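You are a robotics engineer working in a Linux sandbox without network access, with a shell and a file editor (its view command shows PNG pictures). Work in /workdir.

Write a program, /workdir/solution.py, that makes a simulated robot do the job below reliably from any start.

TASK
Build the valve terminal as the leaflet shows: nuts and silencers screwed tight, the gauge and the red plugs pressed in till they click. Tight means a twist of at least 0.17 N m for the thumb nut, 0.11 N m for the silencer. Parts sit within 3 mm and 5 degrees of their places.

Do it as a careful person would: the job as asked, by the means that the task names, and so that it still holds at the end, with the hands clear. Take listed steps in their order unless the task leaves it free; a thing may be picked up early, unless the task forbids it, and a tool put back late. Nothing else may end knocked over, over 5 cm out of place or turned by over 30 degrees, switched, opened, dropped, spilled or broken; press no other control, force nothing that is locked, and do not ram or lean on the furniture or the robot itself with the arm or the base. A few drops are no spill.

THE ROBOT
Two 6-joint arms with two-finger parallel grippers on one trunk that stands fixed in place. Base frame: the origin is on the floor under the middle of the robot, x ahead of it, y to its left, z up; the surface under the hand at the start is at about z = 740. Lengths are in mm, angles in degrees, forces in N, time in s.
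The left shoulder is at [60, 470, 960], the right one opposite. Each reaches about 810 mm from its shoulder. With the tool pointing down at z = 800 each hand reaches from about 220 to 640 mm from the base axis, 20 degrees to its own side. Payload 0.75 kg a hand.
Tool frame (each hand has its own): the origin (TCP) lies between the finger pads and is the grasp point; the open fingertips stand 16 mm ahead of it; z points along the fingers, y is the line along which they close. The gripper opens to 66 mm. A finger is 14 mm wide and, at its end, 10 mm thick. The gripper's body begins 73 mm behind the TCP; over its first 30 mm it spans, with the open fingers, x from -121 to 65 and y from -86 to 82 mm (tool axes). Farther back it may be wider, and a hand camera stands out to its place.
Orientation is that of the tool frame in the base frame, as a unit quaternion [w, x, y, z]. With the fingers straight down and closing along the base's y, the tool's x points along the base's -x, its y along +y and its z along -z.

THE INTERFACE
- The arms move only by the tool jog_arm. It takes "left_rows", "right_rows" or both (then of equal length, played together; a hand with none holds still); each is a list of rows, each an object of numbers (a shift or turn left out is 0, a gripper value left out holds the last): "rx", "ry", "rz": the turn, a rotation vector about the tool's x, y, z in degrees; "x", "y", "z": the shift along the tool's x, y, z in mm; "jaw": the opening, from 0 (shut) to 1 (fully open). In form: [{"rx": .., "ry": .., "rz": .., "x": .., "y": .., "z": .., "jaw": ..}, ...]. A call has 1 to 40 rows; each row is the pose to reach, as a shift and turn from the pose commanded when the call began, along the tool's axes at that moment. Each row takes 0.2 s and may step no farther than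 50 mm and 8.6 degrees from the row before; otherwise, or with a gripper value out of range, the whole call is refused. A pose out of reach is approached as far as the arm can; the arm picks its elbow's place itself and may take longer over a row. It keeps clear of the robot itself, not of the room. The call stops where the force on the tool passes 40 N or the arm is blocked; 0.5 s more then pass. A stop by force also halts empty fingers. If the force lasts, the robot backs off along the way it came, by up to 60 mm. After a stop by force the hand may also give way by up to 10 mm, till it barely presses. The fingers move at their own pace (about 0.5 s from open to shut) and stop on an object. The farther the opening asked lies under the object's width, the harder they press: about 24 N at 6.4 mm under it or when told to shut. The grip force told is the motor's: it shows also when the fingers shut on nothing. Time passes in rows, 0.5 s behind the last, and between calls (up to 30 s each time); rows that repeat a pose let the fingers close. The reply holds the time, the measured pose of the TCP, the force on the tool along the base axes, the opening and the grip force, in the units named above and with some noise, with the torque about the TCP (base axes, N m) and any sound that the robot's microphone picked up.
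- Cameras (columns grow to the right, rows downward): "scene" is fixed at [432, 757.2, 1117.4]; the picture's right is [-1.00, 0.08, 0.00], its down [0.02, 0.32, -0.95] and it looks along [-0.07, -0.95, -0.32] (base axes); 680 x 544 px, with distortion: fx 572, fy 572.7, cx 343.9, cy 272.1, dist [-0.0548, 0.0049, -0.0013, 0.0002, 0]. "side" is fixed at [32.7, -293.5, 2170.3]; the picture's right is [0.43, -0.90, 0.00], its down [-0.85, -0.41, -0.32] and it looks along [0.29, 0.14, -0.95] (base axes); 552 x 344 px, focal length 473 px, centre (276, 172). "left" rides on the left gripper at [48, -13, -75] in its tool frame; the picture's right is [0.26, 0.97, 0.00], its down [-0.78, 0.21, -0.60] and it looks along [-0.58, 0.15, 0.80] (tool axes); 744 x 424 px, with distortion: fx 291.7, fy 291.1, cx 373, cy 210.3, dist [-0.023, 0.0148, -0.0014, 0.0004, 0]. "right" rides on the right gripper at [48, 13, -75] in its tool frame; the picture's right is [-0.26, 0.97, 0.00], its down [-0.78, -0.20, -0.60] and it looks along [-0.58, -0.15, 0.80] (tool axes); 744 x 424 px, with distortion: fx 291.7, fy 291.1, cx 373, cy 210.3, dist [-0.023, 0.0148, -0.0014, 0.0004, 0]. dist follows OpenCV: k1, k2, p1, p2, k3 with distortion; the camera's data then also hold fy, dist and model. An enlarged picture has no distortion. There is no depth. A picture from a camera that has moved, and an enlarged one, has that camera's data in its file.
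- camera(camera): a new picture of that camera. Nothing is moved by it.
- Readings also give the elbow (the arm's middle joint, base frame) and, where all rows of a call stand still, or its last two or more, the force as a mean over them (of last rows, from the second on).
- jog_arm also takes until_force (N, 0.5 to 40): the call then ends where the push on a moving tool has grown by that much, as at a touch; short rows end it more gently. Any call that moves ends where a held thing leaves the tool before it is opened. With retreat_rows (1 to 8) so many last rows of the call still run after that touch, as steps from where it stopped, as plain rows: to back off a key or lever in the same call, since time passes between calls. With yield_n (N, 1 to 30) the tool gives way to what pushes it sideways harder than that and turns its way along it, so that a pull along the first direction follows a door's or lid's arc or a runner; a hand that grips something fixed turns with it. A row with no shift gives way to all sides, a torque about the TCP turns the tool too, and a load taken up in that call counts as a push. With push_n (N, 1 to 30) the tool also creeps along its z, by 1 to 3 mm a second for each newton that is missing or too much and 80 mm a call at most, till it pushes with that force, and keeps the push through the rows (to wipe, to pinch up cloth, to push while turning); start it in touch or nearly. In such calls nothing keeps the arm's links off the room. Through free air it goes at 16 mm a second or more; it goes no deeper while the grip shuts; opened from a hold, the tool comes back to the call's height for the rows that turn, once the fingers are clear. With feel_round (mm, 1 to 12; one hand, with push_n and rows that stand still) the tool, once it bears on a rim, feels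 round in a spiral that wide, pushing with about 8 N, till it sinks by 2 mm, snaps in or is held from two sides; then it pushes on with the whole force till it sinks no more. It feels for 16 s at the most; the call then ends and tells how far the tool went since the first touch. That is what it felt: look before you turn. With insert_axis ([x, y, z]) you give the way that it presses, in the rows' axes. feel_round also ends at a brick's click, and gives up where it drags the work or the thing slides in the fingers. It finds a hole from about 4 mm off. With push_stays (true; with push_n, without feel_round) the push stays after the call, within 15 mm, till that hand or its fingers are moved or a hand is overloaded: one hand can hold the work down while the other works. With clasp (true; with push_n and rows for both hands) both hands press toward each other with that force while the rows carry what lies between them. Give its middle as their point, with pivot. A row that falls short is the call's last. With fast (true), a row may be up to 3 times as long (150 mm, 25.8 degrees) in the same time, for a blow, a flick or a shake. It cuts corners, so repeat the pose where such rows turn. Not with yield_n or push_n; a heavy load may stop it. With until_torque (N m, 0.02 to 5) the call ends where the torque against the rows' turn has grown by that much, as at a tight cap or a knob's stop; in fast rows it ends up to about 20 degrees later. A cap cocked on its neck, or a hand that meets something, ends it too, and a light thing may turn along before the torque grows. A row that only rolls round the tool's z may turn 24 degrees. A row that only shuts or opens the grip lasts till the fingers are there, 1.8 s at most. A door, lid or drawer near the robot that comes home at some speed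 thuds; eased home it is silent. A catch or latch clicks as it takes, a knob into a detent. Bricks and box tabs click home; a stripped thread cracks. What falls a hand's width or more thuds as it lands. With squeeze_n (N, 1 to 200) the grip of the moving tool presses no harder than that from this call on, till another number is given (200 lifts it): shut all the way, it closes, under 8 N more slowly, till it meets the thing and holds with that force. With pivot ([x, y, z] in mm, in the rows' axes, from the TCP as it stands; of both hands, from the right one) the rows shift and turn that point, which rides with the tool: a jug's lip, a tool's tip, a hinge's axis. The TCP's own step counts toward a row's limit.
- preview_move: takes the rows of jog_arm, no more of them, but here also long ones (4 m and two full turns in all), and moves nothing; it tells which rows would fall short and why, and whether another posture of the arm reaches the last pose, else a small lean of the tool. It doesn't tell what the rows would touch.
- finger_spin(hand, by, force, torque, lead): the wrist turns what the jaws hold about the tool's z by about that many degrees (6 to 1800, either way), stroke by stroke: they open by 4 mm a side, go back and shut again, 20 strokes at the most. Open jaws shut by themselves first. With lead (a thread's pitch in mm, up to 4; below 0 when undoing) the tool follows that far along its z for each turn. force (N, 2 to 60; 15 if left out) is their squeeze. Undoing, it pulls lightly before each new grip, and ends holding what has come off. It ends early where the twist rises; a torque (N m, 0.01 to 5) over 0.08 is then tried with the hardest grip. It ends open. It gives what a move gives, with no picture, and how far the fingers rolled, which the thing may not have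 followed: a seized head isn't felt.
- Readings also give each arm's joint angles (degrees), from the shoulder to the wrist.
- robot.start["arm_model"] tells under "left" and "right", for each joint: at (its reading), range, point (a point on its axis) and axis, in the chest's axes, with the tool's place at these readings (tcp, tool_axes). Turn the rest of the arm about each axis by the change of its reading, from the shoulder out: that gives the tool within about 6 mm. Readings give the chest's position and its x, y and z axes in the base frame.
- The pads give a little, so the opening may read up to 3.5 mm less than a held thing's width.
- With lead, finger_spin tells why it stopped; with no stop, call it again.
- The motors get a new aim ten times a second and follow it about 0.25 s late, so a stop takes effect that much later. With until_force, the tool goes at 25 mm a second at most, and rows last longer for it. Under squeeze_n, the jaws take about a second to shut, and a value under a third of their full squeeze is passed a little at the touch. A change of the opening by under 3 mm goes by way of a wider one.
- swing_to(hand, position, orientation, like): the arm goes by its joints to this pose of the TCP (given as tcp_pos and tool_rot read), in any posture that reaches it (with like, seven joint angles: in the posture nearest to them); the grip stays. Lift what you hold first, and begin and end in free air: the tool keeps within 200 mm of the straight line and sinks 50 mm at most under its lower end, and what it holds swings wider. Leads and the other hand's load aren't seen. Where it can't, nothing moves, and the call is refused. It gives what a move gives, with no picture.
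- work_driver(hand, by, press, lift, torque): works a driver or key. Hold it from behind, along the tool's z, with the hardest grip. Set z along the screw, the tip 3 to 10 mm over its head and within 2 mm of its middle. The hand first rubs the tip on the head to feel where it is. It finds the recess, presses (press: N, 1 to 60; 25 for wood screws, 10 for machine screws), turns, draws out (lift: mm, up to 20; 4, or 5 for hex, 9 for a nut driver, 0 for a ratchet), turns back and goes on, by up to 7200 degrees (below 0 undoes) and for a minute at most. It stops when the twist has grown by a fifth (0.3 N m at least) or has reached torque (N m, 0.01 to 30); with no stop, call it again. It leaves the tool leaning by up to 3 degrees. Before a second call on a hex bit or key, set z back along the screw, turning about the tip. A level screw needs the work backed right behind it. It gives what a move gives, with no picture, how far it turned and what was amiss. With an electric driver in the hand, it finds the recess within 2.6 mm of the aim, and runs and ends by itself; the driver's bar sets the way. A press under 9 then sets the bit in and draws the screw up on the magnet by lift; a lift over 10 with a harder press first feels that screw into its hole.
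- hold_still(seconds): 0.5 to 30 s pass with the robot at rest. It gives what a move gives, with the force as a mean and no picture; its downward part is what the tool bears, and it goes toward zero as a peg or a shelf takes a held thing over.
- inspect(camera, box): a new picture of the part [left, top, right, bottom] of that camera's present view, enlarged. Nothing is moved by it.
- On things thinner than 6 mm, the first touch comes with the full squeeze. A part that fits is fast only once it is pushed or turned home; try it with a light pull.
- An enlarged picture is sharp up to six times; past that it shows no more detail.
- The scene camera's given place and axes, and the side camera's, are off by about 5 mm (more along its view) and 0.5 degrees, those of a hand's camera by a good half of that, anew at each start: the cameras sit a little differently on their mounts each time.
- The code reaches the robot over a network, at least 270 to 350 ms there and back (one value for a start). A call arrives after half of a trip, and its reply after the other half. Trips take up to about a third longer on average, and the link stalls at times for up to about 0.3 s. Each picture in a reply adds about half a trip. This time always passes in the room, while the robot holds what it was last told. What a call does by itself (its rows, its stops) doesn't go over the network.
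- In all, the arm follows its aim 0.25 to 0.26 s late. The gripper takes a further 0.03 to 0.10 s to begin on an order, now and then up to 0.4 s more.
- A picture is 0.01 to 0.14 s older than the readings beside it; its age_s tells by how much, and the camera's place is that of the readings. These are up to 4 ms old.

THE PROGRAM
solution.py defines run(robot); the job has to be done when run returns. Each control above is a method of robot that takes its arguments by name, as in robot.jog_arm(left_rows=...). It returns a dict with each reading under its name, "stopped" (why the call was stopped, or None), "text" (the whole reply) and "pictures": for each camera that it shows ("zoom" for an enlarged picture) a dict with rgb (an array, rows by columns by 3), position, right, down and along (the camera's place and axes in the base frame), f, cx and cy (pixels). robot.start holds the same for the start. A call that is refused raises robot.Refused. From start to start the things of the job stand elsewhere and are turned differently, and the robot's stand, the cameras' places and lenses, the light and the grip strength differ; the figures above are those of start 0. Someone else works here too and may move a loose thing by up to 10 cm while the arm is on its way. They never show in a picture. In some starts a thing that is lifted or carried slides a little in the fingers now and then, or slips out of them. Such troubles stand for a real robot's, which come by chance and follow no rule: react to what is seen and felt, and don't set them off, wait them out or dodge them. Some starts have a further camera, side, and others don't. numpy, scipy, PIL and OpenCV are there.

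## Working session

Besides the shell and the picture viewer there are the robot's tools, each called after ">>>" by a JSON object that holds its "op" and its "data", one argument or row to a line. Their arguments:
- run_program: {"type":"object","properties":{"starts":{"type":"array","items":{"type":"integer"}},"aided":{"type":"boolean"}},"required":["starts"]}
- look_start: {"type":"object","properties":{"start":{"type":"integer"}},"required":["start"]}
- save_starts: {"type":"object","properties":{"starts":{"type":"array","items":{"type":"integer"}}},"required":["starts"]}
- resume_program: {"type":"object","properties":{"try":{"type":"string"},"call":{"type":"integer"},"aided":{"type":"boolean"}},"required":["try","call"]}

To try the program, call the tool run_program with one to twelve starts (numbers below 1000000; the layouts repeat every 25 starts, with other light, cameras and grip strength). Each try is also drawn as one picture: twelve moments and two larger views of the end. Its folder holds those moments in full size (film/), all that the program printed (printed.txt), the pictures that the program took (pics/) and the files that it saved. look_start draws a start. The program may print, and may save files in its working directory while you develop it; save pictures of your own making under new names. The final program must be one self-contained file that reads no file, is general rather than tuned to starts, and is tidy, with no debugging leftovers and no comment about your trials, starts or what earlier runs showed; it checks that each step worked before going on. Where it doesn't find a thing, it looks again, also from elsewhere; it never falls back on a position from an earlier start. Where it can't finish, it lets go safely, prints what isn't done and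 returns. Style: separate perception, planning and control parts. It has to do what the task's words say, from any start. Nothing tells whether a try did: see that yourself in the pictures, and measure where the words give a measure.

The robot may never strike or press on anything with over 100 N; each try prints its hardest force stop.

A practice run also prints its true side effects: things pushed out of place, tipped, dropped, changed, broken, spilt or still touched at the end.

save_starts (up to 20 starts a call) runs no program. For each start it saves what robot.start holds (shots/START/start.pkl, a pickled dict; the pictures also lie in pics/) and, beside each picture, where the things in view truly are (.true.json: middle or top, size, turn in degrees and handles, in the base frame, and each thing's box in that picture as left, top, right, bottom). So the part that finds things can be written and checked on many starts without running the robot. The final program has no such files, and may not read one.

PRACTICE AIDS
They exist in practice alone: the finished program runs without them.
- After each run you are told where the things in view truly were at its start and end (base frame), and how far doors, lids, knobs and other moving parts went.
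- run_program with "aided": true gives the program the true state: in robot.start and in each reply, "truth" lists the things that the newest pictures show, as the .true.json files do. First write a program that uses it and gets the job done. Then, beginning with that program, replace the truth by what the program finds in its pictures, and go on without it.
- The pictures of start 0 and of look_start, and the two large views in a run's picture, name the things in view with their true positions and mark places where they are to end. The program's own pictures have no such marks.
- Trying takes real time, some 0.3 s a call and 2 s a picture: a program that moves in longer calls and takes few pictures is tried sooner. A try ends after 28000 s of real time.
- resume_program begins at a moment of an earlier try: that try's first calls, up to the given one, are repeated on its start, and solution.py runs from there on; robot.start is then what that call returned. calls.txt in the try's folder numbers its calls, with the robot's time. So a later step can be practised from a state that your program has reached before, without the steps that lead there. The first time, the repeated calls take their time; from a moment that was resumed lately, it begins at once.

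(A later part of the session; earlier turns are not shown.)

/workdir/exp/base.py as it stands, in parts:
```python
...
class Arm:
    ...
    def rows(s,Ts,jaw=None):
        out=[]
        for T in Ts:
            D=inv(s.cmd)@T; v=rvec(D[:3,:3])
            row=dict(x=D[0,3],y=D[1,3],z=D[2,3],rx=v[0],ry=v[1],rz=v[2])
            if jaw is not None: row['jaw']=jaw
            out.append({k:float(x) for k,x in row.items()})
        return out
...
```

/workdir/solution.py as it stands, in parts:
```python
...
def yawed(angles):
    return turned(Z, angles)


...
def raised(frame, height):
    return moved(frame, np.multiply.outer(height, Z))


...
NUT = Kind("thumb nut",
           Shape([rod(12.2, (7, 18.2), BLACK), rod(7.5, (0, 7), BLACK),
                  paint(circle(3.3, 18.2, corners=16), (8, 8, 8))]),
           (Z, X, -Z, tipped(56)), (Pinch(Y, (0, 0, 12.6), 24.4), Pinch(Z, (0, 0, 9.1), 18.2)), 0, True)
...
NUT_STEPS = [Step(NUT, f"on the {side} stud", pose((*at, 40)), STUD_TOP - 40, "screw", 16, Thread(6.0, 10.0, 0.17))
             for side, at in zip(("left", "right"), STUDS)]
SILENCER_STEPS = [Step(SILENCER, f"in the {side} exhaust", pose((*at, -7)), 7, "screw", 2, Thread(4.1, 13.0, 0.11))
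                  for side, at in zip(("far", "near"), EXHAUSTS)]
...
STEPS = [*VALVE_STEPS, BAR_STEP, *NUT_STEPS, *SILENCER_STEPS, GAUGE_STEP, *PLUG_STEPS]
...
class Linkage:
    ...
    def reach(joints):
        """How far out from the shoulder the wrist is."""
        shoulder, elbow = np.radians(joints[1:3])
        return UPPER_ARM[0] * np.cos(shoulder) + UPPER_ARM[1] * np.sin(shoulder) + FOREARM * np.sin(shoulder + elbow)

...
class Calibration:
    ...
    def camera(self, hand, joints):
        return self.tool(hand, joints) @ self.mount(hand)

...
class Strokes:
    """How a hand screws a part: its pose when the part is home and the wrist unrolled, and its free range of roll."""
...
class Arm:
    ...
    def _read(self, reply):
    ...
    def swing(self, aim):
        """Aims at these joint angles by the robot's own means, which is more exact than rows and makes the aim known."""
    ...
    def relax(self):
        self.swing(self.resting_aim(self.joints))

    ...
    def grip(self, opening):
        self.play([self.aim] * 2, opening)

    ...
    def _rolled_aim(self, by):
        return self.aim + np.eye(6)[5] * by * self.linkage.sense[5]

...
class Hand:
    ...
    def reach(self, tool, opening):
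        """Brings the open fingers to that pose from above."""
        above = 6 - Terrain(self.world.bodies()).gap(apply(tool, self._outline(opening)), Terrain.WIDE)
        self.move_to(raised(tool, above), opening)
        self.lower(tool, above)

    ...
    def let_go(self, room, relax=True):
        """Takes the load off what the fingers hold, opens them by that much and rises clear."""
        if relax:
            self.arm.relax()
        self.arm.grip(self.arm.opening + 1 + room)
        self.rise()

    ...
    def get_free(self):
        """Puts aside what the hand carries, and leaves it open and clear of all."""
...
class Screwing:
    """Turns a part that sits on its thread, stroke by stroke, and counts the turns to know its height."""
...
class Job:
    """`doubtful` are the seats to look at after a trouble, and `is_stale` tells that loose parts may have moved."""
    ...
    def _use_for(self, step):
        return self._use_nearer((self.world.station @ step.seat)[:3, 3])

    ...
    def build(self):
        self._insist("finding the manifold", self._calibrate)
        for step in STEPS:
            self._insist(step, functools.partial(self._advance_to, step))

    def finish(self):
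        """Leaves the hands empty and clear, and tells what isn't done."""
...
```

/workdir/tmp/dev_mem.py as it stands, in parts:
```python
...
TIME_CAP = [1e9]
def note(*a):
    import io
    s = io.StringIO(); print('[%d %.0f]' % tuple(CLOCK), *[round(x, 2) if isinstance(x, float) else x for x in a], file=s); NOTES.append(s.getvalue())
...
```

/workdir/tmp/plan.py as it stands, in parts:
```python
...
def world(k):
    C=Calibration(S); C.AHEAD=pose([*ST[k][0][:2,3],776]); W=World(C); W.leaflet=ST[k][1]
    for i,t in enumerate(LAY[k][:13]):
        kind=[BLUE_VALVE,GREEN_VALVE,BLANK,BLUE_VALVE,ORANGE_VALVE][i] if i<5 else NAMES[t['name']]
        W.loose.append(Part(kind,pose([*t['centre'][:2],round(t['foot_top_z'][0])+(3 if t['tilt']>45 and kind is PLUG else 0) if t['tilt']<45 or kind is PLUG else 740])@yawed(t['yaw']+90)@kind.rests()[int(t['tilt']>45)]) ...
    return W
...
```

View /workdir/runs/034_start330/film.png

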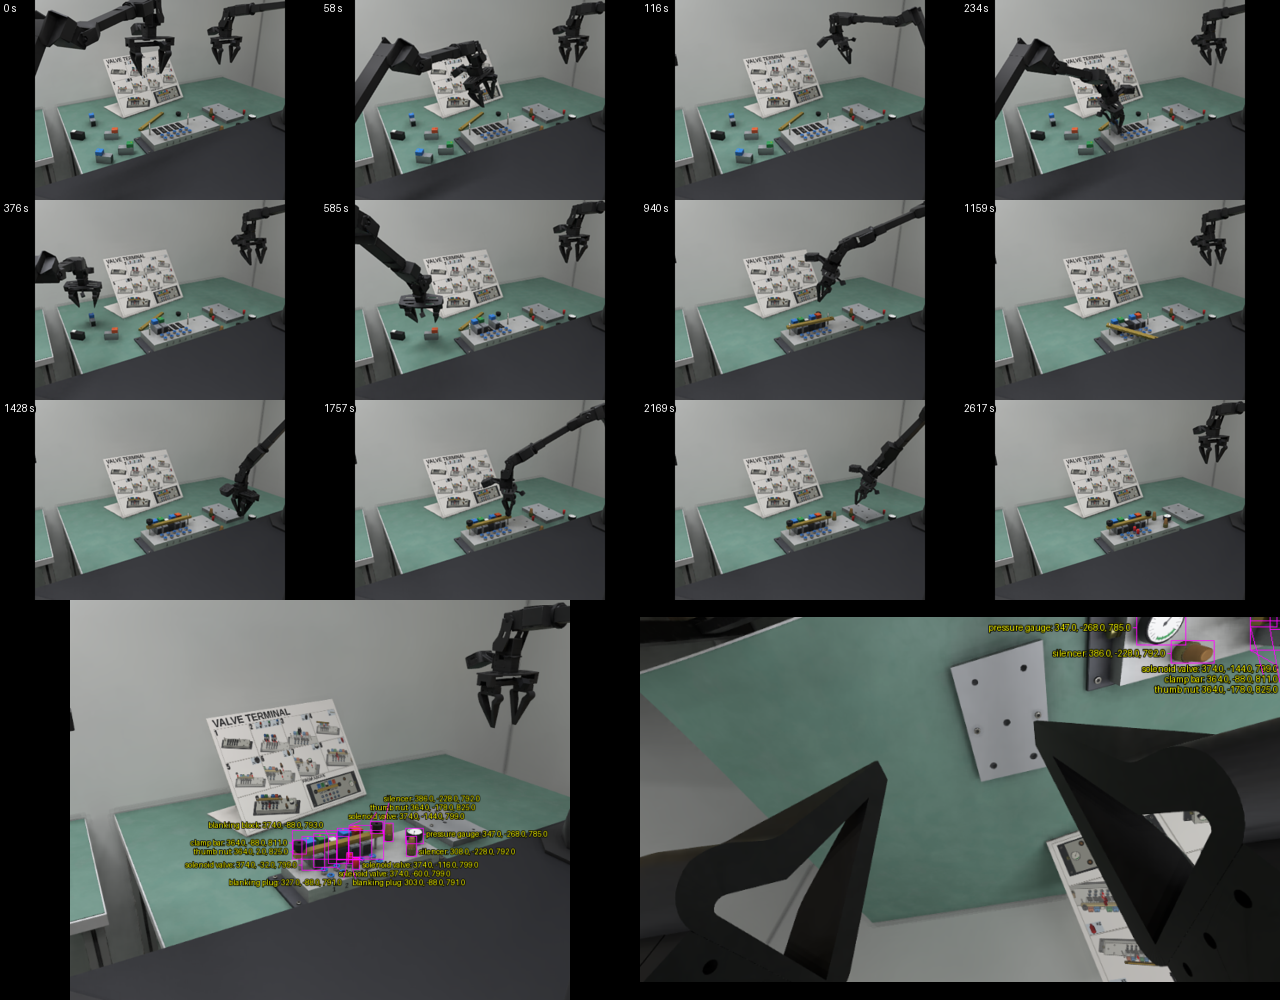

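View /workdir/tmp/ends034.png

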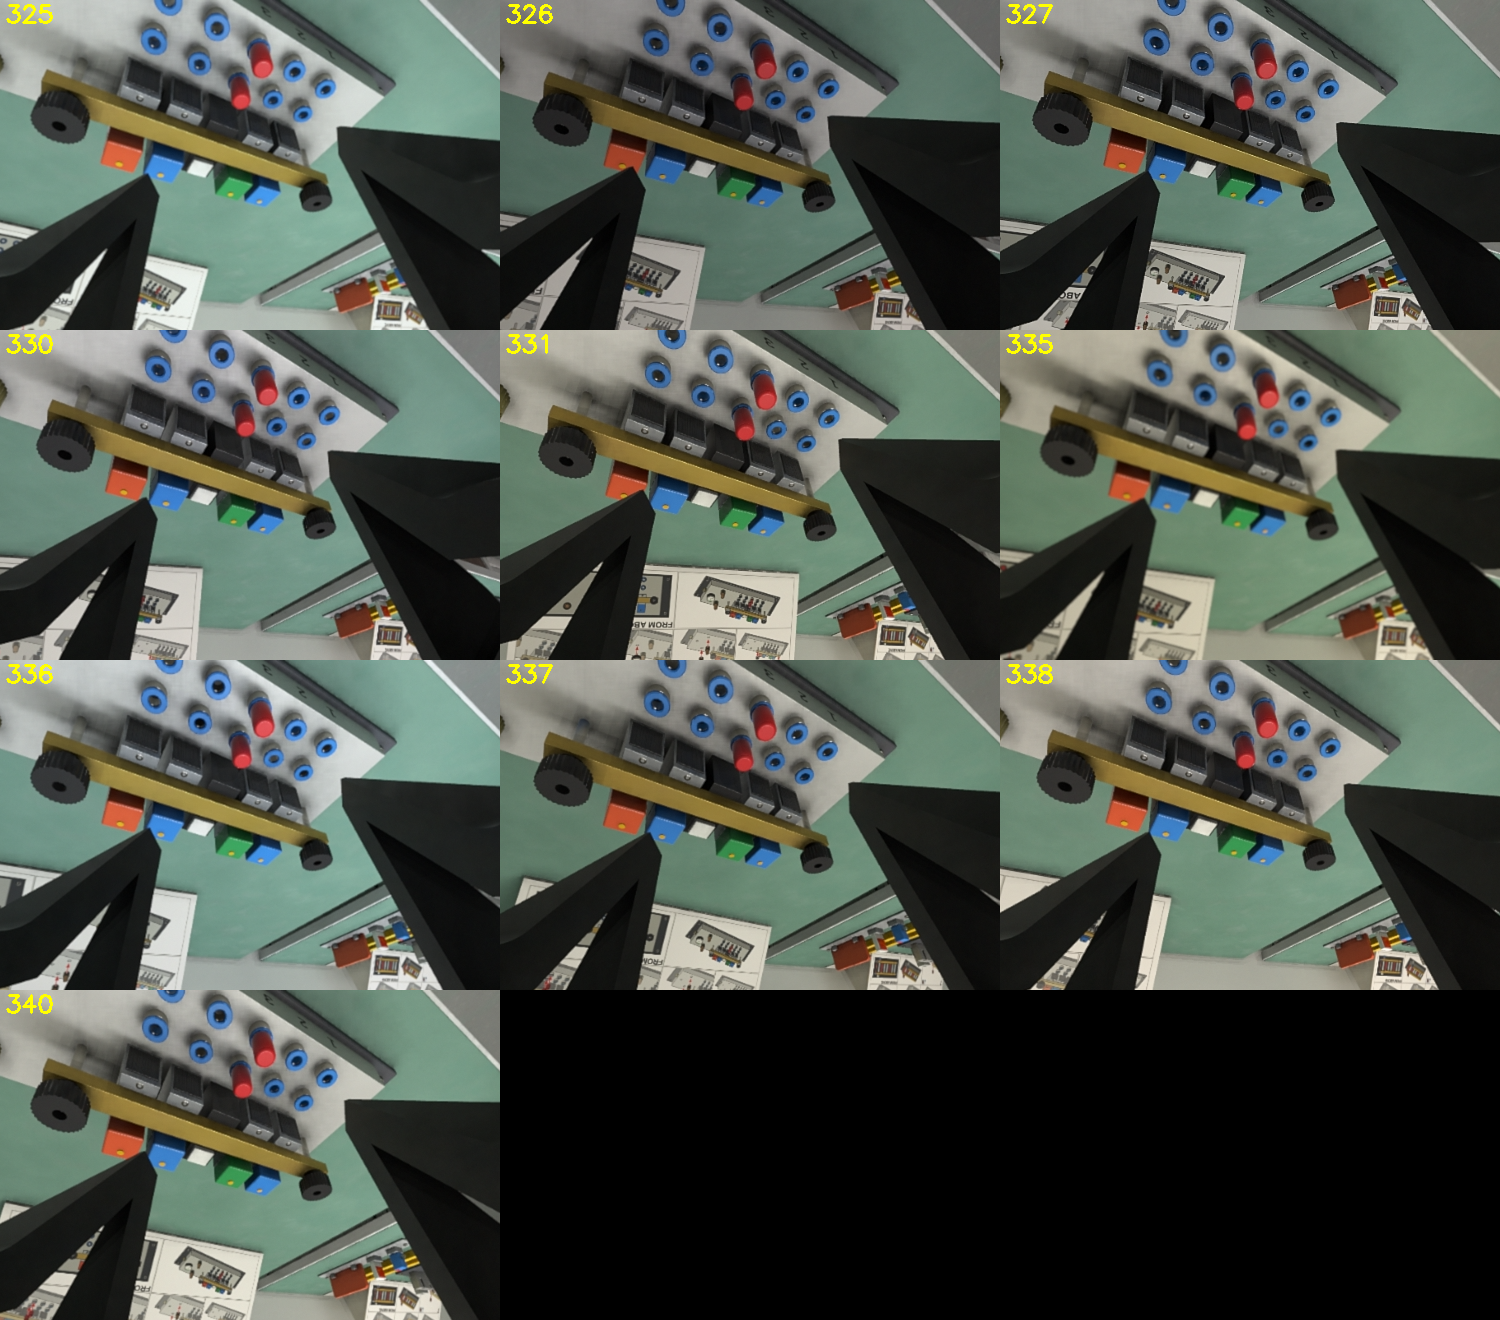

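```bash
cd /workdir; ls tmp/*eaf* shots/0/pics 2>/dev/null | head -20; ./nt 033_start303 700 1500 'steer|match|arrive|fit|held|so far|truth|back|hold|lowered|check' | grep -E "spin|wrench|TIGHT|eased|first stroke|thread|TEXT" | cut -c1-170 | head -90
```

```text
shots/0/pics:
000_left.json
000_left.png
000_left.true.json
000_right.json
000_right.png
000_right.true.json
000_scene.json
000_scene.png
000_scene.true.json
000_side.json
000_side.png
000_side.true.json
[702 1359] spin 323.94 22 False 2.89 0.03 [0.47 -1.07 -0.07] 24.0
[707 1372] spin 323.83 22 False 1.99 0.03 [0.45 -1.16 -0.78] 23.6
[712 1387] spin 324.03 22 False 1.1 -0.01 [0.36 -1.15 -1.46] 23.5
[717 1400] spin 214.75 22 False 0.5 0.1 [2.58 -0.44 -2.2] 23.2
[718 1405] spin 109.98 6 False 0.2 0.05 [0.25 -1.82 -2.45] 23.2
[729 1424] TEXT jog_arm stopped in row 6 (right hand): the torque grew by the amount asked; the commanded pose is now the measured one
[730 1425] spin 225 6 True 0.11 0.11 [2.05 -0.43 1.5] 24.2
[732 1428] wrench [0.18 0.36] 0.06 0.08 [2.04 -0.61 1.48] 24.2 
[734 1430] eased 0.2
[739 1439] eased 0.41
[757 1476] spin 72.75 22 False 0.5 0.06 [-0.13 0.43 0.36] 24.0
[758 1485] TEXT jog_arm stopped in row 35 (left hand): the torque grew by the amount asked; the commanded pose is now the measured one
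[759 1486] spin 225 6 True -0.05 0.04 [-0.22 0.42 0.02] 24.0
[764 1492] wrench [0.27 0.16 0.11 0.2 0.34] 0.05 -0.13 [-0.73 0.41 -0.45] 23.5 
[772 1504] TIGHT the thumb nut on the left stud True
[784 1541] TEXT jog_arm stopped in row 20 (right hand): the torque grew by the amount asked; the commanded pose is now the measured one
[785 1542] spin 225 6 True 0.11 -0.04 [0.7 -0.64 0.74] 23.7
[787 1544] wrench [0.28 0.36] 0.06 0.08 [0.71 -0.83 0.62] 23.7 
[795 1556] TIGHT the thumb nut on the right stud True
[843 1653] thread 5.15 [0.09 -1.01 -5.15 -0.33 0.08 0.68]
[845 1658] first stroke 100.25 -126 -27 -0.07
[866 1693] spin 101.89 22 False 3.54 0.09 [0.72 0.47 0.27] 18.6
[872 1703] spin 101.81 22 False 3.26 0.02 [1. 1.28 -0.14] 18.3
[878 1713] spin 101.72 22 False 2.98 0.07 [0.78 0.52 -0.71] 18.7
[883 1721] spin 102.02 22 False 2.7 0.04 [0.79 0.6 -1.1] 18.5
[888 1730] spin 102.17 22 False 2.42 0.15 [1.22 0.91 -1.55] 18.7
[893 1738] spin 101.81 22 False 2.13 0.12 [0.92 0.49 -1.84] 18.3
[898 1747] spin 102.04 22 False 1.85 0.06 [1.23 0.88 -2.32] 18.2
[908 1762] spin 101.51 22 False 1.57 0.11 [0.78 0.03 -0.11] 18.5
[913 1770] spin 101.95 22 False 1.29 0.03 [1.09 0.91 -0.19] 18.7
[918 1780] spin 101.84 22 False 1.01 0.16 [1.2 0.81 -0.96] 18.7
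[923 1788] spin 101.83 22 False 0.73 0.14 [0.89 0.71 -0.95] 18.5
[928 1796] spin 82.79 22 False 0.5 0.15 [0.52 1.12 -1.85] 18.7
[929 1798] spin 20.09 6 False 0.45 0.08 [0.93 1.01 -1.81] 18.7
[934 1808] spin 101.94 6 False 0.16 0.01 [0.99 1.13 -2.01] 18.2
[939 1820] TEXT jog_arm stopped in row 11 (right hand): the torque grew by the amount asked; the commanded pose is now the measured one
[940 1822] spin 102.21 6 True 0.01 0.03 [0.48 0.7 -2.79] 18.4
[947 1830] wrench [0.17 0.17 0.23 0.14 0.18 0.14 0.32] 0.07 -0.11 [0.81 0.32 -3.28] 18.5 
[955 1841] TIGHT the silencer in the far exhaust True
[1035 1976] thread 4.2 [-0.21 -0.85 -4.2 -0.46 0.04 0.69]
[1037 1983] first stroke 150.0 -162 162 0.13
[1056 2020] spin 323.61 22 False 2.79 0.1 [0.81 0.36 0.24] 18.3
[1061 2035] spin 323.93 22 False 1.89 0.02 [0.07 -1.43 -0.63] 18.7
[1066 2051] spin 323.73 22 False 0.99 0.05 [0.3 -1.42 -1.61] 18.4
[1071 2064] spin 177.05 22 False 0.5 0.06 [1.5 0.39 -2.18] 18.3
[1072 2074] spin 147.59 6 False 0.09 0.16 [0.1 -1.42 -2.51] 18.5
[1083 2092] TEXT jog_arm stopped in row 4 (right hand): the torque grew by the amount asked; the commanded pose is now the measured one
[1084 2093] spin 225 6 True 0.05 0.08 [0.4 -0.27 1.08] 18.4
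[1089 2099] wrench [0.13 0.11 0.05 0.19 0.24] 0.07 -0.03 [-0.5 -0.14 0.62] 18.4 
[1097 2112] TIGHT the silencer in the near exhaust True
```

```bash
cd /workdir; cat exp/main.py; cat > exp/tight.py <<'EOF'

TIME_CAP[0] = 5500
def measure(job, robot):
    for step in NUT_STEPS + SILENCER_STEPS:
        try:
            hand = job._use_for(step); arm = hand.arm; s = Screwing(hand, step)
            name = 'thumb nut' if step.kind is NUT else 'silencer'
            seat = (job.world.station @ step.seat)[:3, 3]
            def yaw():
                for cam in (hand.name, 'scene'):
                    r = robot.camera(camera=cam)
                    ts = [t for t in r.get('truth') or [] if t['name'] == name and np.linalg.norm((np.array(t['centre']) - seat)[:2]) < 12]
                    if ts: return ts[0]['yaw']
                return np.nan
            def twist():
                out = []
                for _ in range(5):
                    arm._read(robot.hold_still(seconds=0.5)); out.append(arm.twist)
                return np.mean(out), np.std(out)
            y0 = yaw()
            tool = raised(s.strokes.tool, 0) @ yawed(s.strokes.first)
            hand.reach(tool, s.strokes.opening)
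            free = []
            for _ in range(3):
                arm.swing(arm._rolled_aim(1.5)); free.append(twist()[0])
            arm.relax(); arm.grip(0)
            note('M', step, 'before', y0, 'gripped', yaw(), 'free', np.array(free), 'own friction', arm.friction, 'opening', arm.opening)
            r0 = arm.roll
            for by in [0.7] * 6 + [1.5] * 4 + [4] * 6:
                arm.swing(arm._rolled_aim(by)); t = twist()
                note('M', round(arm.roll - r0, 1), round(t[0], 3), round(t[1], 3), yaw(), arm.heard[-30:])
            hand.let_go(Strokes.ROOM)
        except Trouble as e:
            note('M trouble', e); hand.get_free()
def job(robot):
    j = Job(robot)
    try: j.build()
    except Trouble as trouble: print(f"Stopped: {trouble}.")
    j.finish()
    if all(map(j.world.is_done, STEPS)):
        measure(j, robot); j.finish()
EOF
./mk exp/tight.py; tail -3 solution.py; grep -o "'yaw': [-0-9.]*" -m3 -r shots/0/pics/000_scene.true.json; head -c 600 shots/0/pics/000_scene.true.json
```

```text
job = run
def run(robot): dev_run(robot, job)
    j.finish()
    if all(map(j.world.is_done, STEPS)):
        measure(j, robot); j.finish()
{"time_s": 0.0, "things": [{"name": "solenoid valve", "centre": [500.0, 168.0, 763.0], "size": [22.0, 54.0, 46.0], "yaw": -135.0, "tilt": 0, "foot_top_z": [740.0, 786.0], "box": [227, 376, 273, 433]}, {"name": "solenoid valve", "centre": [631.0, 228.0, 763.0], "size": [22.0, 54.0, 46.0], "yaw": 145.0, "tilt": 0, "foot_top_z": [740.0, 786.0], "box": [92, 404, 151, 473]}, {"name": "blanking block", "centre": [592.0, 78.0, 757.0], "size": [22.0, 54.0, 34.0], "yaw": -179.0, "tilt": 0, "foot_top_z": [740.0, 774.0], "box": [173, 353, 198, 395]}, {"name": "solenoid valve", "centre": [353.0, 120.0, 76
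```

>>> {"op": "run_program", "data": {
  "starts": [342,344,348,349,353,362],
  "aided": true
}}

```text
start 342: the program ran to its end; ended at 3193 s after 1900 calls; force stops 0; side effects: none; picture: runs/035_start342/film.png
truly, at the start (base frame, mm): solenoid valve middle [563.0, 33.0, 763.0], turned -139.0 degrees; solenoid valve middle [502.0, -30.0, 763.0], turned -82.0 degrees; blanking block middle [556.0, 142.0, 757.0], turned -162.0 degrees; solenoid valve middle [305.0, 123.0, 763.0], turned -173.0 degrees; solenoid valve middle [506.0, 218.0, 763.0], turned 168.0 degrees; clamp bar middle [627.0, -59.0, 745.0], turned -96.0 degrees; thumb nut middle [625.0, 181.0, 749.0], turned -106.0 degrees; silencer middle [663.0, -415.0, 762.0], turned 115.0 degrees; blanking plug middle [503.0, -162.0, 754.0], turned 14.0 degrees; thumb nut middle [546.0, -148.0, 749.0], turned -81.0 degrees; silencer middle [502.0, -529.0, 762.0], turned 72.0 degrees; blanking plug middle [667.0, -262.0, 754.0], turned -69.0 degrees; pressure gauge middle [517.0, -239.0, 757.0], turned 39.0 degrees
truly, at the end (base frame, mm): solenoid valve middle [424.0, -66.0, 799.0], turned -90.0 degrees; solenoid valve middle [424.0, -10.0, 799.0], turned -89.0 degrees; blanking block middle [424.0, -38.0, 793.0], turned -91.0 degrees; solenoid valve middle [424.0, 18.0, 799.0], turned -89.0 degrees; solenoid valve middle [424.0, -94.0, 799.0], turned -89.0 degrees; clamp bar middle [413.0, -39.0, 811.0], turned -90.0 degrees; thumb nut middle [414.0, 52.0, 825.0], turned -171.0 degrees; silencer middle [358.0, -178.0, 792.0], turned 140.0 degrees; blanking plug middle [377.0, -38.0, 791.0], turned -18.0 degrees; thumb nut middle [414.0, -128.0, 825.0], turned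 -24.0 degrees; silencer middle [436.0, -178.0, 792.0], turned -155.0 degrees; blanking plug middle [353.0, -38.0, 791.0], turned -54.0 degrees; pressure gauge middle [397.0, -218.0, 785.0], turned -90.0 degrees; light sensor middle [604.0, 502.0, 770.0], turned -90.0 degrees; reflector middle [659.0, 502.0, 773.0], turned -90.0 degrees
The valve terminal is built.
The valve terminal is built.

start 344: the program ran to its end; ended at 3618 s after 2103 calls; force stops 0; side effects: none; picture: runs/035_start344/film.png
truly, at the start (base frame, mm): solenoid valve middle [607.0, 91.0, 763.0], turned 19.0 degrees; solenoid valve middle [454.0, 171.0, 763.0], turned 49.0 degrees; blanking block middle [438.0, 252.0, 757.0], turned 55.0 degrees; solenoid valve middle [612.0, 165.0, 763.0], turned 120.0 degrees; solenoid valve middle [358.0, 209.0, 763.0], turned 65.0 degrees; clamp bar middle [596.0, -107.0, 745.0], turned -70.0 degrees; thumb nut middle [540.0, -242.0, 749.0], turned 102.0 degrees; silencer middle [506.0, -162.0, 762.0], turned 114.0 degrees; blanking plug middle [572.0, -409.0, 754.0], turned 126.0 degrees; thumb nut middle [500.0, -57.0, 749.0], turned -99.0 degrees; silencer middle [727.0, -349.0, 762.0], turned -117.0 degrees; blanking plug middle [480.0, -480.0, 754.0], turned 178.0 degrees; pressure gauge middle [347.0, -321.0, 757.0], turned -59.0 degrees
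truly, at the end (base frame, mm): solenoid valve middle [424.0, -66.0, 799.0], turned -89.0 degrees; solenoid valve middle [424.0, -9.0, 799.0], turned -90.0 degrees; blanking block middle [424.0, -37.0, 793.0], turned -90.0 degrees; solenoid valve middle [424.0, 18.0, 799.0], turned -90.0 degrees; solenoid valve middle [424.0, -94.0, 799.0], turned -90.0 degrees; clamp bar middle [414.0, -39.0, 811.0], turned -90.0 degrees; thumb nut middle [414.0, 52.0, 825.0], turned 90.0 degrees; silencer middle [436.0, -178.0, 792.0], turned -114.0 degrees; blanking plug middle [353.0, -38.0, 791.0], turned 92.0 degrees; thumb nut middle [414.0, -128.0, 825.0], turned 10.0 degrees; silencer middle [358.0, -178.0, 792.0], turned -12.0 degrees; blanking plug middle [377.0, -38.0, 791.0], turned 165.0 degrees; pressure gauge middle [397.0, -218.0, 785.0], turned -91.0 degrees; light sensor middle [603.0, 502.0, 770.0], turned -90.0 degrees; reflector middle [659.0, 502.0, 773.0], turned -90.0 degrees
Trouble with the blanking block on place 3: the blanking block is not where it was.
Trouble with the clamp bar over the studs: the right arm did not get where it should (stopped (right hand): the held thing left the tool; the commanded pose is now the measured one).
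The valve terminal is built.
The valve terminal is built.

start 348: the program ran to its end; ended at 3074 s after 1856 calls; force stops 0; side effects: none; picture: runs/035_start348/film.png
truly, at the start (base frame, mm): solenoid valve middle [539.0, 80.0, 763.0], turned 15.0 degrees; solenoid valve middle [538.0, 247.0, 763.0], turned -163.0 degrees; blanking block middle [499.0, -15.0, 757.0], turned -3.0 degrees; solenoid valve middle [374.0, 229.0, 763.0], turned 144.0 degrees; solenoid valve middle [636.0, 209.0, 763.0], turned -93.0 degrees; clamp bar middle [604.0, -19.0, 745.0], turned -98.0 degrees; thumb nut middle [533.0, -92.0, 749.0], turned 116.0 degrees; silencer middle [591.0, -266.0, 762.0], turned 78.0 degrees; blanking plug middle [431.0, -471.0, 754.0], turned 126.0 degrees; thumb nut middle [515.0, -219.0, 749.0], turned 77.0 degrees; silencer middle [601.0, -462.0, 762.0], turned -113.0 degrees; blanking plug middle [561.0, -179.0, 754.0], turned -69.0 degrees; pressure gauge middle [347.0, -352.0, 757.0], turned 171.0 degrees
truly, at the end (base frame, mm): solenoid valve middle [425.0, -66.0, 799.0], turned -89.0 degrees; solenoid valve middle [424.0, -10.0, 799.0], turned -90.0 degrees; blanking block middle [424.0, -37.0, 793.0], turned -90.0 degrees; solenoid valve middle [424.0, 18.0, 799.0], turned -90.0 degrees; solenoid valve middle [425.0, -94.0, 799.0], turned -89.0 degrees; clamp bar middle [414.0, -39.0, 811.0], turned -90.0 degrees; thumb nut middle [414.0, -128.0, 825.0], turned 148.0 degrees; silencer middle [358.0, -178.0, 792.0], turned 96.0 degrees; blanking plug middle [377.0, -38.0, 791.0], turned 69.0 degrees; thumb nut middle [414.0, 52.0, 825.0], turned 39.0 degrees; silencer middle [436.0, -178.0, 792.0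], turned 21.0 degrees; blanking plug middle [353.0, -38.0, 791.0], turned -71.0 degrees; pressure gauge middle [397.0, -218.0, 785.0], turned -90.0 degrees; light sensor middle [603.0, 502.0, 770.0], turned -90.0 degrees; reflector middle [659.0, 502.0, 773.0], turned -90.0 degrees
Trouble with the thumb nut on the left stud: the thumb nut is not where it was.
The valve terminal is built.
The valve terminal is built.

start 349: the program ran to its end; ended at 3225 s after 1919 calls; force stops 0; side effects: none; picture: runs/035_start349/film.png
truly, at the start (base frame, mm): solenoid valve middle [599.0, -69.0, 763.0], turned -126.0 degrees; solenoid valve middle [334.0, 140.0, 763.0], turned -9.0 degrees; blanking block middle [684.0, 173.0, 757.0], turned -43.0 degrees; solenoid valve middle [405.0, 165.0, 763.0], turned 42.0 degrees; solenoid valve middle [569.0, 79.0, 763.0], turned 25.0 degrees; clamp bar middle [482.0, 22.0, 745.0], turned -78.0 degrees; thumb nut middle [642.0, -347.0, 749.0], turned 179.0 degrees; silencer middle [330.0, -433.0, 762.0], turned 91.0 degrees; blanking plug middle [698.0, -416.0, 754.0], turned -95.0 degrees; thumb nut middle [508.0, -121.0, 749.0], turned -95.0 degrees; silencer middle [607.0, -470.0, 762.0], turned -158.0 degrees; blanking plug middle [533.0, -164.0, 754.0], turned 80.0 degrees; pressure gauge middle [524.0, -294.0, 757.0], turned -7.0 degrees
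truly, at the end (base frame, mm): solenoid valve middle [424.0, -82.0, 799.0], turned -90.0 degrees; solenoid valve middle [424.0, -110.0, 799.0], turned -91.0 degrees; blanking block middle [424.0, -138.0, 793.0], turned -91.0 degrees; solenoid valve middle [424.0, -166.0, 799.0], turned -90.0 degrees; solenoid valve middle [424.0, -194.0, 799.0], turned -91.0 degrees; clamp bar middle [414.0, -138.0, 811.0], turned -90.0 degrees; thumb nut middle [414.0, -228.0, 825.0], turned -127.0 degrees; silencer middle [436.0, -278.0, 792.0], turned -67.0 degrees; blanking plug middle [353.0, -138.0, 791.0], turned -65.0 degrees; thumb nut middle [414.0, -48.0, 825.0], turned -96.0 degrees; silencer middle [358.0, -278.0, 792.0], turned -162.0 degrees; blanking plug middle [377.0, -138.0, 791.0], turned 65.0 degrees; pressure gauge middle [397.0, -318.0, 785.0], turned -91.0 degrees; light sensor middle [604.0, 402.0, 770.0], turned -90.0 degrees; reflector middle [659.0, 402.0, 773.0], turned -90.0 degrees
The valve terminal is built.
The valve terminal is built.

start 353: the program ran to its end; ended at 3244 s after 1846 calls; force stops 0; side effects: none; picture: runs/035_start353/film.png
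truly, at the start (base frame, mm): solenoid valve middle [446.0, 131.0, 763.0], turned -74.0 degrees; solenoid valve middle [506.0, -75.0, 763.0], turned 158.0 degrees; blanking block middle [645.0, 274.0, 757.0], turned 42.0 degrees; solenoid valve middle [491.0, 207.0, 763.0], turned -134.0 degrees; solenoid valve middle [372.0, 249.0, 763.0], turned -47.0 degrees; clamp bar middle [584.0, 68.0, 745.0], turned 116.0 degrees; thumb nut middle [568.0, -248.0, 749.0], turned -24.0 degrees; silencer middle [332.0, -307.0, 762.0], turned 151.0 degrees; blanking plug middle [374.0, -412.0, 754.0], turned -164.0 degrees; thumb nut middle [515.0, -208.0, 749.0], turned 102.0 degrees; silencer middle [731.0, -384.0, 762.0], turned 124.0 degrees; blanking plug middle [323.0, -80.0, 754.0], turned -92.0 degrees; pressure gauge middle [569.0, -97.0, 757.0], turned 69.0 degrees
truly, at the end (base frame, mm): solenoid valve middle [424.0, 18.0, 799.0], turned -90.0 degrees; solenoid valve middle [424.0, -10.0, 799.0], turned -89.0 degrees; blanking block middle [424.0, -38.0, 793.0], turned -91.0 degrees; solenoid valve middle [424.0, -66.0, 799.0], turned -91.0 degrees; solenoid valve middle [424.0, -94.0, 799.0], turned -91.0 degrees; clamp bar middle [413.0, -37.0, 811.0], turned 90.0 degrees; thumb nut middle [414.0, 52.0, 825.0], turned -85.0 degrees; silencer middle [436.0, -178.0, 792.0], turned -10.0 degrees; blanking plug middle [377.0, -38.0, 791.0], turned -160.0 degrees; thumb nut middle [414.0, -128.0, 825.0], turned -176.0 degrees; silencer middle [358.0, -178.0, 792.0], turned -133.0 degrees; blanking plug middle [353.0, -38.0, 791.0], turned -62.0 degrees; pressure gauge middle [397.0, -218.0, 785.0], turned -90.0 degrees; light sensor middle [604.0, 502.0, 770.0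], turned -90.0 degrees; reflector middle [659.0, 502.0, 773.0], turned -90.0 degrees
The valve terminal is built.
The valve terminal is built.

start 362: the program ran to its end; ended at 3098 s after 1874 calls; force stops 0; side effects: none; picture: runs/035_start362/film.png
truly, at the start (base frame, mm): solenoid valve middle [462.0, 115.0, 763.0], turned 174.0 degrees; solenoid valve middle [321.0, -62.0, 763.0], turned -176.0 degrees; blanking block middle [401.0, 178.0, 757.0], turned 143.0 degrees; solenoid valve middle [552.0, 202.0, 763.0], turned 68.0 degrees; solenoid valve middle [638.0, 145.0, 763.0], turned 171.0 degrees; clamp bar middle [570.0, 32.0, 745.0], turned -89.0 degrees; thumb nut middle [522.0, -246.0, 749.0], turned 10.0 degrees; silencer middle [514.0, -164.0, 762.0], turned -177.0 degrees; blanking plug middle [613.0, -515.0, 754.0], turned 132.0 degrees; thumb nut middle [535.0, -118.0, 749.0], turned 98.0 degrees; silencer middle [597.0, -360.0, 762.0], turned 163.0 degrees; blanking plug middle [559.0, -247.0, 754.0], turned 166.0 degrees; pressure gauge middle [491.0, -319.0, 758.0], turned 89.0 degrees
truly, at the end (base frame, mm): solenoid valve middle [425.0, -116.0, 799.0], turned -89.0 degrees; solenoid valve middle [424.0, -60.0, 799.0], turned -91.0 degrees; blanking block middle [425.0, -88.0, 793.0], turned -88.0 degrees; solenoid valve middle [424.0, -32.0, 799.0], turned -90.0 degrees; solenoid valve middle [425.0, -144.0, 799.0], turned -91.0 degrees; clamp bar middle [414.0, -89.0, 811.0], turned 90.0 degrees; thumb nut middle [414.0, 2.0, 825.0], turned 16.0 degrees; silencer middle [436.0, -228.0, 792.0], turned -52.0 degrees; blanking plug middle [353.0, -88.0, 791.0], turned 130.0 degrees; thumb nut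 middle [414.0, -178.0, 825.0], turned 98.0 degrees; silencer middle [358.0, -228.0, 792.0], turned 177.0 degrees; blanking plug middle [377.0, -88.0, 791.0], turned 138.0 degrees; pressure gauge middle [397.0, -268.0, 785.0], turned -90.0 degrees; light sensor middle [603.0, 452.0, 770.0], turned -90.0 degrees; reflector middle [659.0, 452.0, 773.0], turned -90.0 degrees
The valve terminal is built.
The valve terminal is built.
```

```bash
cd /workdir; cp final_v1.py solution.py; cat > tmp/tight.py <<'EOF'
import re, glob, numpy as np, sys
for d in sorted(glob.glob('/workdir/runs/%s_start*' % sys.argv[1])):
    print(d[-3:]); rows = None
    def show():
        if rows:
            a = np.array(rows); f = np.mean(free)
            print('   roll ', ' '.join('%5.1f' % x for x in a[:, 0])); print('   twist', ' '.join('%5.2f' % (x - f) for x in a[:, 1]), ' sd %.3f' % a[:, 2].mean())
            print('   yaw  ', ' '.join('%5.0f' % (-((x - y0 + 180) % 360 - 180)) for x in a[:, 3]))
    for l in open(d + '/notes.txt'):
        m = re.match(r'\[\d+ \d+\] M (.*)', l)
        if not m: continue
        t = m.group(1)
        if 'before' in t:
            show(); rows = []; y0 = float(re.search(r'before (\S+)', t).group(1)); free = [float(x) for x in re.search(r'free \[([^\]]*)', t).group(1).split()]; print('  ', t)
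        elif 'trouble' in t: print(t)
        else: rows.append([float(x) for x in t.split()[:4]])
    show()
EOF
./py tmp/tight.py 035
```

```text
342
   the thumb nut on the left stud before -163.0 gripped -163.0 free [0.02 0.02 0.02] own friction 0.07 opening 23.8
   roll    0.1   0.5   1.5   1.9   2.6   3.6   5.2   6.5   7.9   9.3  14.0  17.5  21.3  25.2  29.5  33.1
   twist  0.10  0.14  0.16  0.13  0.18  0.16  0.16  0.16  0.15  0.15  0.02  0.15  0.22  0.24  0.23  0.22  sd 0.034
   yaw      -0    -0     1     1     1     2     3     3     3     4     4     4     5     6     7     8
   the thumb nut on the right stud before -12.0 gripped -12.0 free [ 0.01 -0.    0.  ] own friction 0.04 opening 23.5
   roll    0.2   1.2   1.5   2.4   2.6   3.7   4.8   6.5   8.1   9.7  13.3  17.6  21.3  25.4  30.2  33.5
   twist  0.09  0.15  0.20  0.16  0.20  0.16  0.24  0.25  0.20  0.26  0.24  0.20  0.25  0.23  0.09  0.23  sd 0.036
   yaw      -0     1     2     3     3     4     5     6     7     8     9    10    11    11    11    12
   the silencer in the far exhaust before -155.0 gripped -155.0 free [ 0.   -0.    0.08] own friction 0.04 opening 18.3
   roll   -0.1   0.0   0.9   1.3   2.4   3.7   4.7   6.6   8.2   9.5  13.2  16.8  21.0  25.3  29.9  33.1
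   twist  0.09  0.19  0.25  0.22  0.21  0.04  0.22  0.12  0.13  0.17  0.19  0.22  0.21  0.19  0.06  0.19  sd 0.024
   yaw      -0    -0    -0    -0    -0    -0    -0    -0    -0    -0    -0    -0    -0    -0    -0    -0
   the silencer in the near exhaust before 140.0 gripped 140.0 free [ 0.02  0.09 -0.02] own friction 0.04 opening 18.5
   roll    0.6   0.6   1.9   2.3   3.2   3.8   4.9   6.7   8.2   9.3  13.7  17.2  21.4  25.9  30.1  33.8
   twist  0.08  0.16  0.11  0.14  0.05  0.15  0.14  0.07  0.21  0.25  0.25  0.25  0.24  0.13  0.10  0.23  sd 0.028
   yaw      -0    -0    -0    -0    -0    -0    -0    -0    -0    -0    -0    -0    -0    -0    -0    -0
344
   the thumb nut on the left stud before 97.0 gripped 97.0 free [0.04 0.04 0.05] own friction 0.07 opening 23.6
   roll   -0.0   0.9   1.4   2.2   3.1   3.6   5.2   6.5   8.3   9.6  13.7  17.6  21.7  26.2  30.3  33.6
   twist  0.06  0.14  0.13  0.14  0.16  0.14  0.14  0.15  0.15  0.17  0.13  0.11  0.11  0.06  0.02  0.12  sd 0.029
   yaw      -0     1     2     2     3     3     4     5     6     6     7     7     7     7     7     7
   the thumb nut on the right stud before 16.0 gripped 16.0 free [-0.01  0.07  0.01] own friction 0.04 opening 23.8
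   roll    0.1   0.5   1.8   1.8   3.0   3.1   5.0   6.7   7.9   9.4  13.2  17.5  22.1  25.9  29.3  33.0
   twist  0.05  0.20  0.12  0.17  0.09  0.19  0.19  0.07  0.18  0.17  0.18  0.12  0.02  0.06  0.19  0.20  sd 0.021
   yaw       1     1     2     2     2     3     3     4     4     5     5     5     5     5     5     6
   the silencer in the far exhaust before -114.0 gripped -114.0 free [ 0.04 -0.02  0.  ] own friction 0.04 opening 18.4
   roll    0.0   0.9   1.4   2.8   2.9   4.1   5.3   6.9   8.7   9.9  13.4  17.5  21.2  25.7  30.4  33.8
   twist  0.08  0.11  0.11  0.03  0.08  0.09  0.08  0.03  0.04  0.06  0.24  0.12  0.23  0.11 -0.03  0.15  sd 0.024
   yaw      -0    -0    -0    -0    -0    -0    -0    -0    -0    -0    -0    -0    -0    -0    -0    -0
   the silencer in the near exhaust before -12.0 gripped -12.0 free [0.1  0.1  0.11] own friction 0.04 opening 18.9
   roll    0.2   0.4   1.8   2.0   2.9   3.3   5.0   6.5   7.8   9.6  13.5  17.7  21.7  25.5  29.6  33.8
   twist  0.04  0.13 -0.03  0.06  0.17  0.16  0.17  0.14  0.16  0.11  0.07  0.02  0.01  0.07  0.08  0.05  sd 0.021
   yaw      -0    -0    -0    -0    -0    -0    -0    -0    -0    -0    -0    -0    -0    -0    -0    -0
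348
   the thumb nut on the left stud before 47.0 gripped 47.0 free [ 0.06 -0.02  0.08] own friction 0.07 opening 23.8
   roll    0.2   0.5   1.3   2.0   3.1   3.3   5.0   6.3   8.0   9.6  13.7  17.9  21.5  25.1  29.5  33.3
   twist  0.05  0.18  0.20  0.19  0.11  0.17  0.23  0.22  0.22  0.12  0.08  0.10  0.22  0.19  0.26  0.23  sd 0.034
   yaw      -0    -0     1     1     2     2     3     3     4     4     4     4     5     6     7     8
   the thumb nut on the right stud before 160.0 gripped 160.0 free [ 0.04  0.09 -0.01] own friction 0.06 opening 23.2
   roll   -0.0   0.9   1.3   2.3   3.1   3.4   5.1   6.5   8.0   9.4  13.2  17.4  21.1  25.1  29.3  33.7
   twist  0.08  0.10  0.11  0.10  0.14  0.14  0.15  0.20  0.23  0.23  0.26  0.23  0.25  0.19  0.19  0.04  sd 0.041
   yaw       1     1     2     3     4     4     5     7     8     9    10    11    12    12    12    12
   the silencer in the far exhaust before 21.0 gripped 21.0 free [0.07 0.08 0.08] own friction 0.06 opening 18.7
   roll    0.3   0.6   1.7   2.2   2.8   3.5   4.8   6.6   8.1   9.8  13.3  17.5  21.0  25.4  29.7  33.6
   twist -0.04  0.13  0.07  0.19  0.14  0.13  0.15  0.10  0.11  0.01  0.15  0.13  0.16  0.10  0.08  0.06  sd 0.020
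   yaw      -0    -0    -0    -0    -0    -0    -0    -0    -0    -0    -0    -0    -0    -0    -0    -0
   the silencer in the near exhaust before 96.0 gripped 96.0 free [-0.04 -0.01  0.08] own friction 0.06 opening 18.4
   roll    0.5   1.4   1.7   2.3   3.0   3.6   5.4   6.5   8.1   9.3  13.5  17.7  22.0  25.2  29.4  33.1
   twist  0.00  0.06  0.03  0.08  0.12  0.17  0.16  0.30  0.30  0.33  0.25  0.24  0.13  0.28  0.29  0.25  sd 0.028
   yaw      -0    -0    -0    -0    -0    -0    -0    -0    -0    -0    -0    -0    -0    -0    -0    -0
349
   the thumb nut on the left stud before -93.0 gripped -93.0 free [0.04 0.03 0.  ] own friction 0.04 opening 23.9
   roll   -0.1   0.4   1.2   1.8   2.6   3.4   4.8   6.4   8.4   9.9  12.6  17.2  21.0  24.9  29.0  33.0
   twist  0.08  0.12  0.15  0.10  0.12  0.16  0.12  0.05  0.02 -0.01  0.23  0.20  0.31  0.27  0.21  0.22  sd 0.034
   yaw      -0    -0    -0    -0    -0    -0    -0    -0    -0    -0    -0     1     2     3     3     3
   the thumb nut on the right stud before -95.0 gripped -95.0 free [-0.02 -0.03 -0.02] own friction 0.04 opening 23.4
   roll    0.1   0.9   1.3   1.9   2.6   3.3   4.9   6.1   8.0   9.3  13.4  17.6  21.4  25.1  29.4  33.1
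   twist  0.08  0.21  0.11  0.20  0.18  0.21  0.12  0.22  0.20  0.22  0.11  0.12  0.26  0.26  0.14  0.26  sd 0.031
   yaw      -0     1     1     2     2     3     5     6     7     9    13    16    20    24    28    32
   the silencer in the far exhaust before -67.0 gripped -67.0 free [-0.01  0.07  0.07] own friction 0.04 opening 18.4
   roll    0.5   0.8   1.4   2.0   3.0   3.4   5.7   6.8   7.7  10.1  13.5  17.8  21.2  24.7  29.9  34.1
   twist  0.03  0.12  0.18  0.15  0.13  0.16  0.04  0.17  0.15  0.10  0.15  0.14  0.18  0.24  0.03  0.03  sd 0.027
   yaw      -0    -0    -0    -0    -0    -0    -0    -0    -0    -0    -0    -0    -0    -0    -0    -0
   the silencer in the near exhaust before -162.0 gripped -162.0 free [0.01 0.02 0.05] own friction 0.04 opening 18.6
   roll    0.2   0.6   1.3   2.2   2.7   3.5   4.8   6.3   8.3   9.5  13.8  17.8  21.6  25.1  29.1  33.8
   twist  0.03  0.11  0.12  0.14  0.13  0.15  0.26  0.17  0.16  0.12  0.12  0.17  0.06  0.28  0.34  0.08  sd 0.031
   yaw      -0    -0    -0    -0    -0    -0    -0    -0    -0    -0    -0    -0    -0    -0    -0    -0
353
   the thumb nut on the left stud before -75.0 gripped -75.0 free [0.01 0.01 0.04] own friction 0.06 opening 23.9
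   roll    0.2   0.7   1.3   2.3   3.0   3.4   5.3   6.8   8.0   9.6  13.6  18.1  21.6  25.7  29.7  33.5
   twist  0.09  0.12  0.18  0.20  0.11  0.16  0.13  0.16  0.16  0.19  0.14  0.08  0.10  0.22  0.23  0.22  sd 0.033
   yaw      -0     1     1     2     2     3     3     4     4     5     5     5     6     7     9    10
   the thumb nut on the right stud before -164.0 gripped -164.0 free [-0.03  0.05  0.04] own friction 0.07 opening 23.8
   roll   -0.1   0.9   1.4   2.2   2.7   3.6   5.0   6.4   8.0   9.2  13.4  17.6  21.7  25.7  29.8  33.6
   twist  0.09  0.12  0.10  0.14  0.13  0.15  0.12  0.16  0.17  0.15  0.19  0.14  0.19  0.18  0.10  0.22  sd 0.031
   yaw      -0     1     1     2     2     3     5     6     7     9    10    10    11    11    11    12
   the silencer in the far exhaust before -10.0 gripped -10.0 free [-0.02  0.09 -0.04] own friction 0.07 opening 18.3
   roll    0.1   1.0   1.7   2.0   3.0   3.5   4.9   6.1   7.3   9.1  13.7  17.7  21.7  25.3  29.7  33.4
   twist  0.09  0.10  0.12  0.14  0.19  0.23  0.25  0.31  0.35  0.27  0.18  0.21  0.10  0.17  0.17  0.22  sd 0.032
   yaw      -0    -0    -0    -0    -0    -0    -0    -0    -0    -0    -0    -0    -0    -0    -0    -0
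   the silencer in the near exhaust before -133.0 gripped -133.0 free [0.05 0.02 0.01] own friction 0.07 opening 18.6
   roll   -0.0   0.2   0.8   1.5   2.3   3.0   5.3   6.4   7.6   8.7  13.2  17.0  21.2  25.6  29.7  33.2
   twist  0.07  0.13  0.17  0.18  0.18  0.17  0.07  0.10  0.11  0.17  0.13  0.19  0.14  0.13  0.03  0.17  sd 0.021
   yaw      -0    -0    -0    -0    -0    -0    -0    -0    -0    -0    -0    -0    -0    -0    -0    -0
362
   the thumb nut on the left stud before 25.0 gripped 25.0 free [0.03 0.02 0.02] own friction 0.05 opening 23.7
   roll   -0.0   1.1   1.3   2.3   3.0   3.9   5.0   6.5   8.0   9.2  13.4  17.3  21.9  26.0  29.3  33.1
   twist  0.12  0.11  0.17  0.14  0.20  0.16  0.20  0.18  0.19  0.19  0.24  0.14  0.10  0.06  0.20  0.25  sd 0.037
   yaw      -0     1     1     2     2     3     4     5     6     7     7     8     8     8     8     9
   the thumb nut on the right stud before 108.0 gripped 108.0 free [ 0.07  0.05 -0.02] own friction 0.05 opening 23.6
   roll    0.0   1.0   1.5   2.3   3.0   3.3   5.1   6.6   7.9   9.7  14.1  17.8  21.5  25.5  29.3  33.5
   twist  0.08  0.13  0.16  0.17  0.17  0.15  0.18  0.18  0.19  0.19  0.05  0.13  0.20  0.20  0.22  0.25  sd 0.033
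   yaw      -0    -0     1     1     2     2     3     3     4     4     4     4     5     7     9    10
   the silencer in the far exhaust before -52.0 gripped -52.0 free [-0.01 -0.03 -0.03] own friction 0.05 opening 18.5
   roll    0.2   0.5   1.5   1.8   2.7   3.0   4.9   6.1   8.0   9.9  13.9  18.0  21.7  25.0  29.2  33.7
   twist  0.08  0.21  0.19  0.28  0.12  0.32  0.23  0.31  0.19  0.12  0.11  0.09  0.18  0.36  0.28  0.10  sd 0.026
   yaw       1     1     1     1     1     1     1     1     1     1     1    -0     1     1     1     1
   the silencer in the near exhaust before 177.0 gripped 177.0 free [ 0.08  0.04 -0.02] own friction 0.05 opening 18.5
   roll    0.0   0.8   1.1   2.3   3.0   3.5   5.2   6.2   8.1   8.8  12.8  17.2  21.5  25.9  29.1  33.4
   twist  0.13 -0.00  0.16  0.07  0.08  0.13  0.01  0.16  0.07  0.24  0.17  0.18  0.12  0.17  0.19  0.16  sd 0.028
   yaw      -0    -0    -0    -0    -0    -0    -0    -0    -0    -0    -0    -0    -0    -0    -0    -0
```

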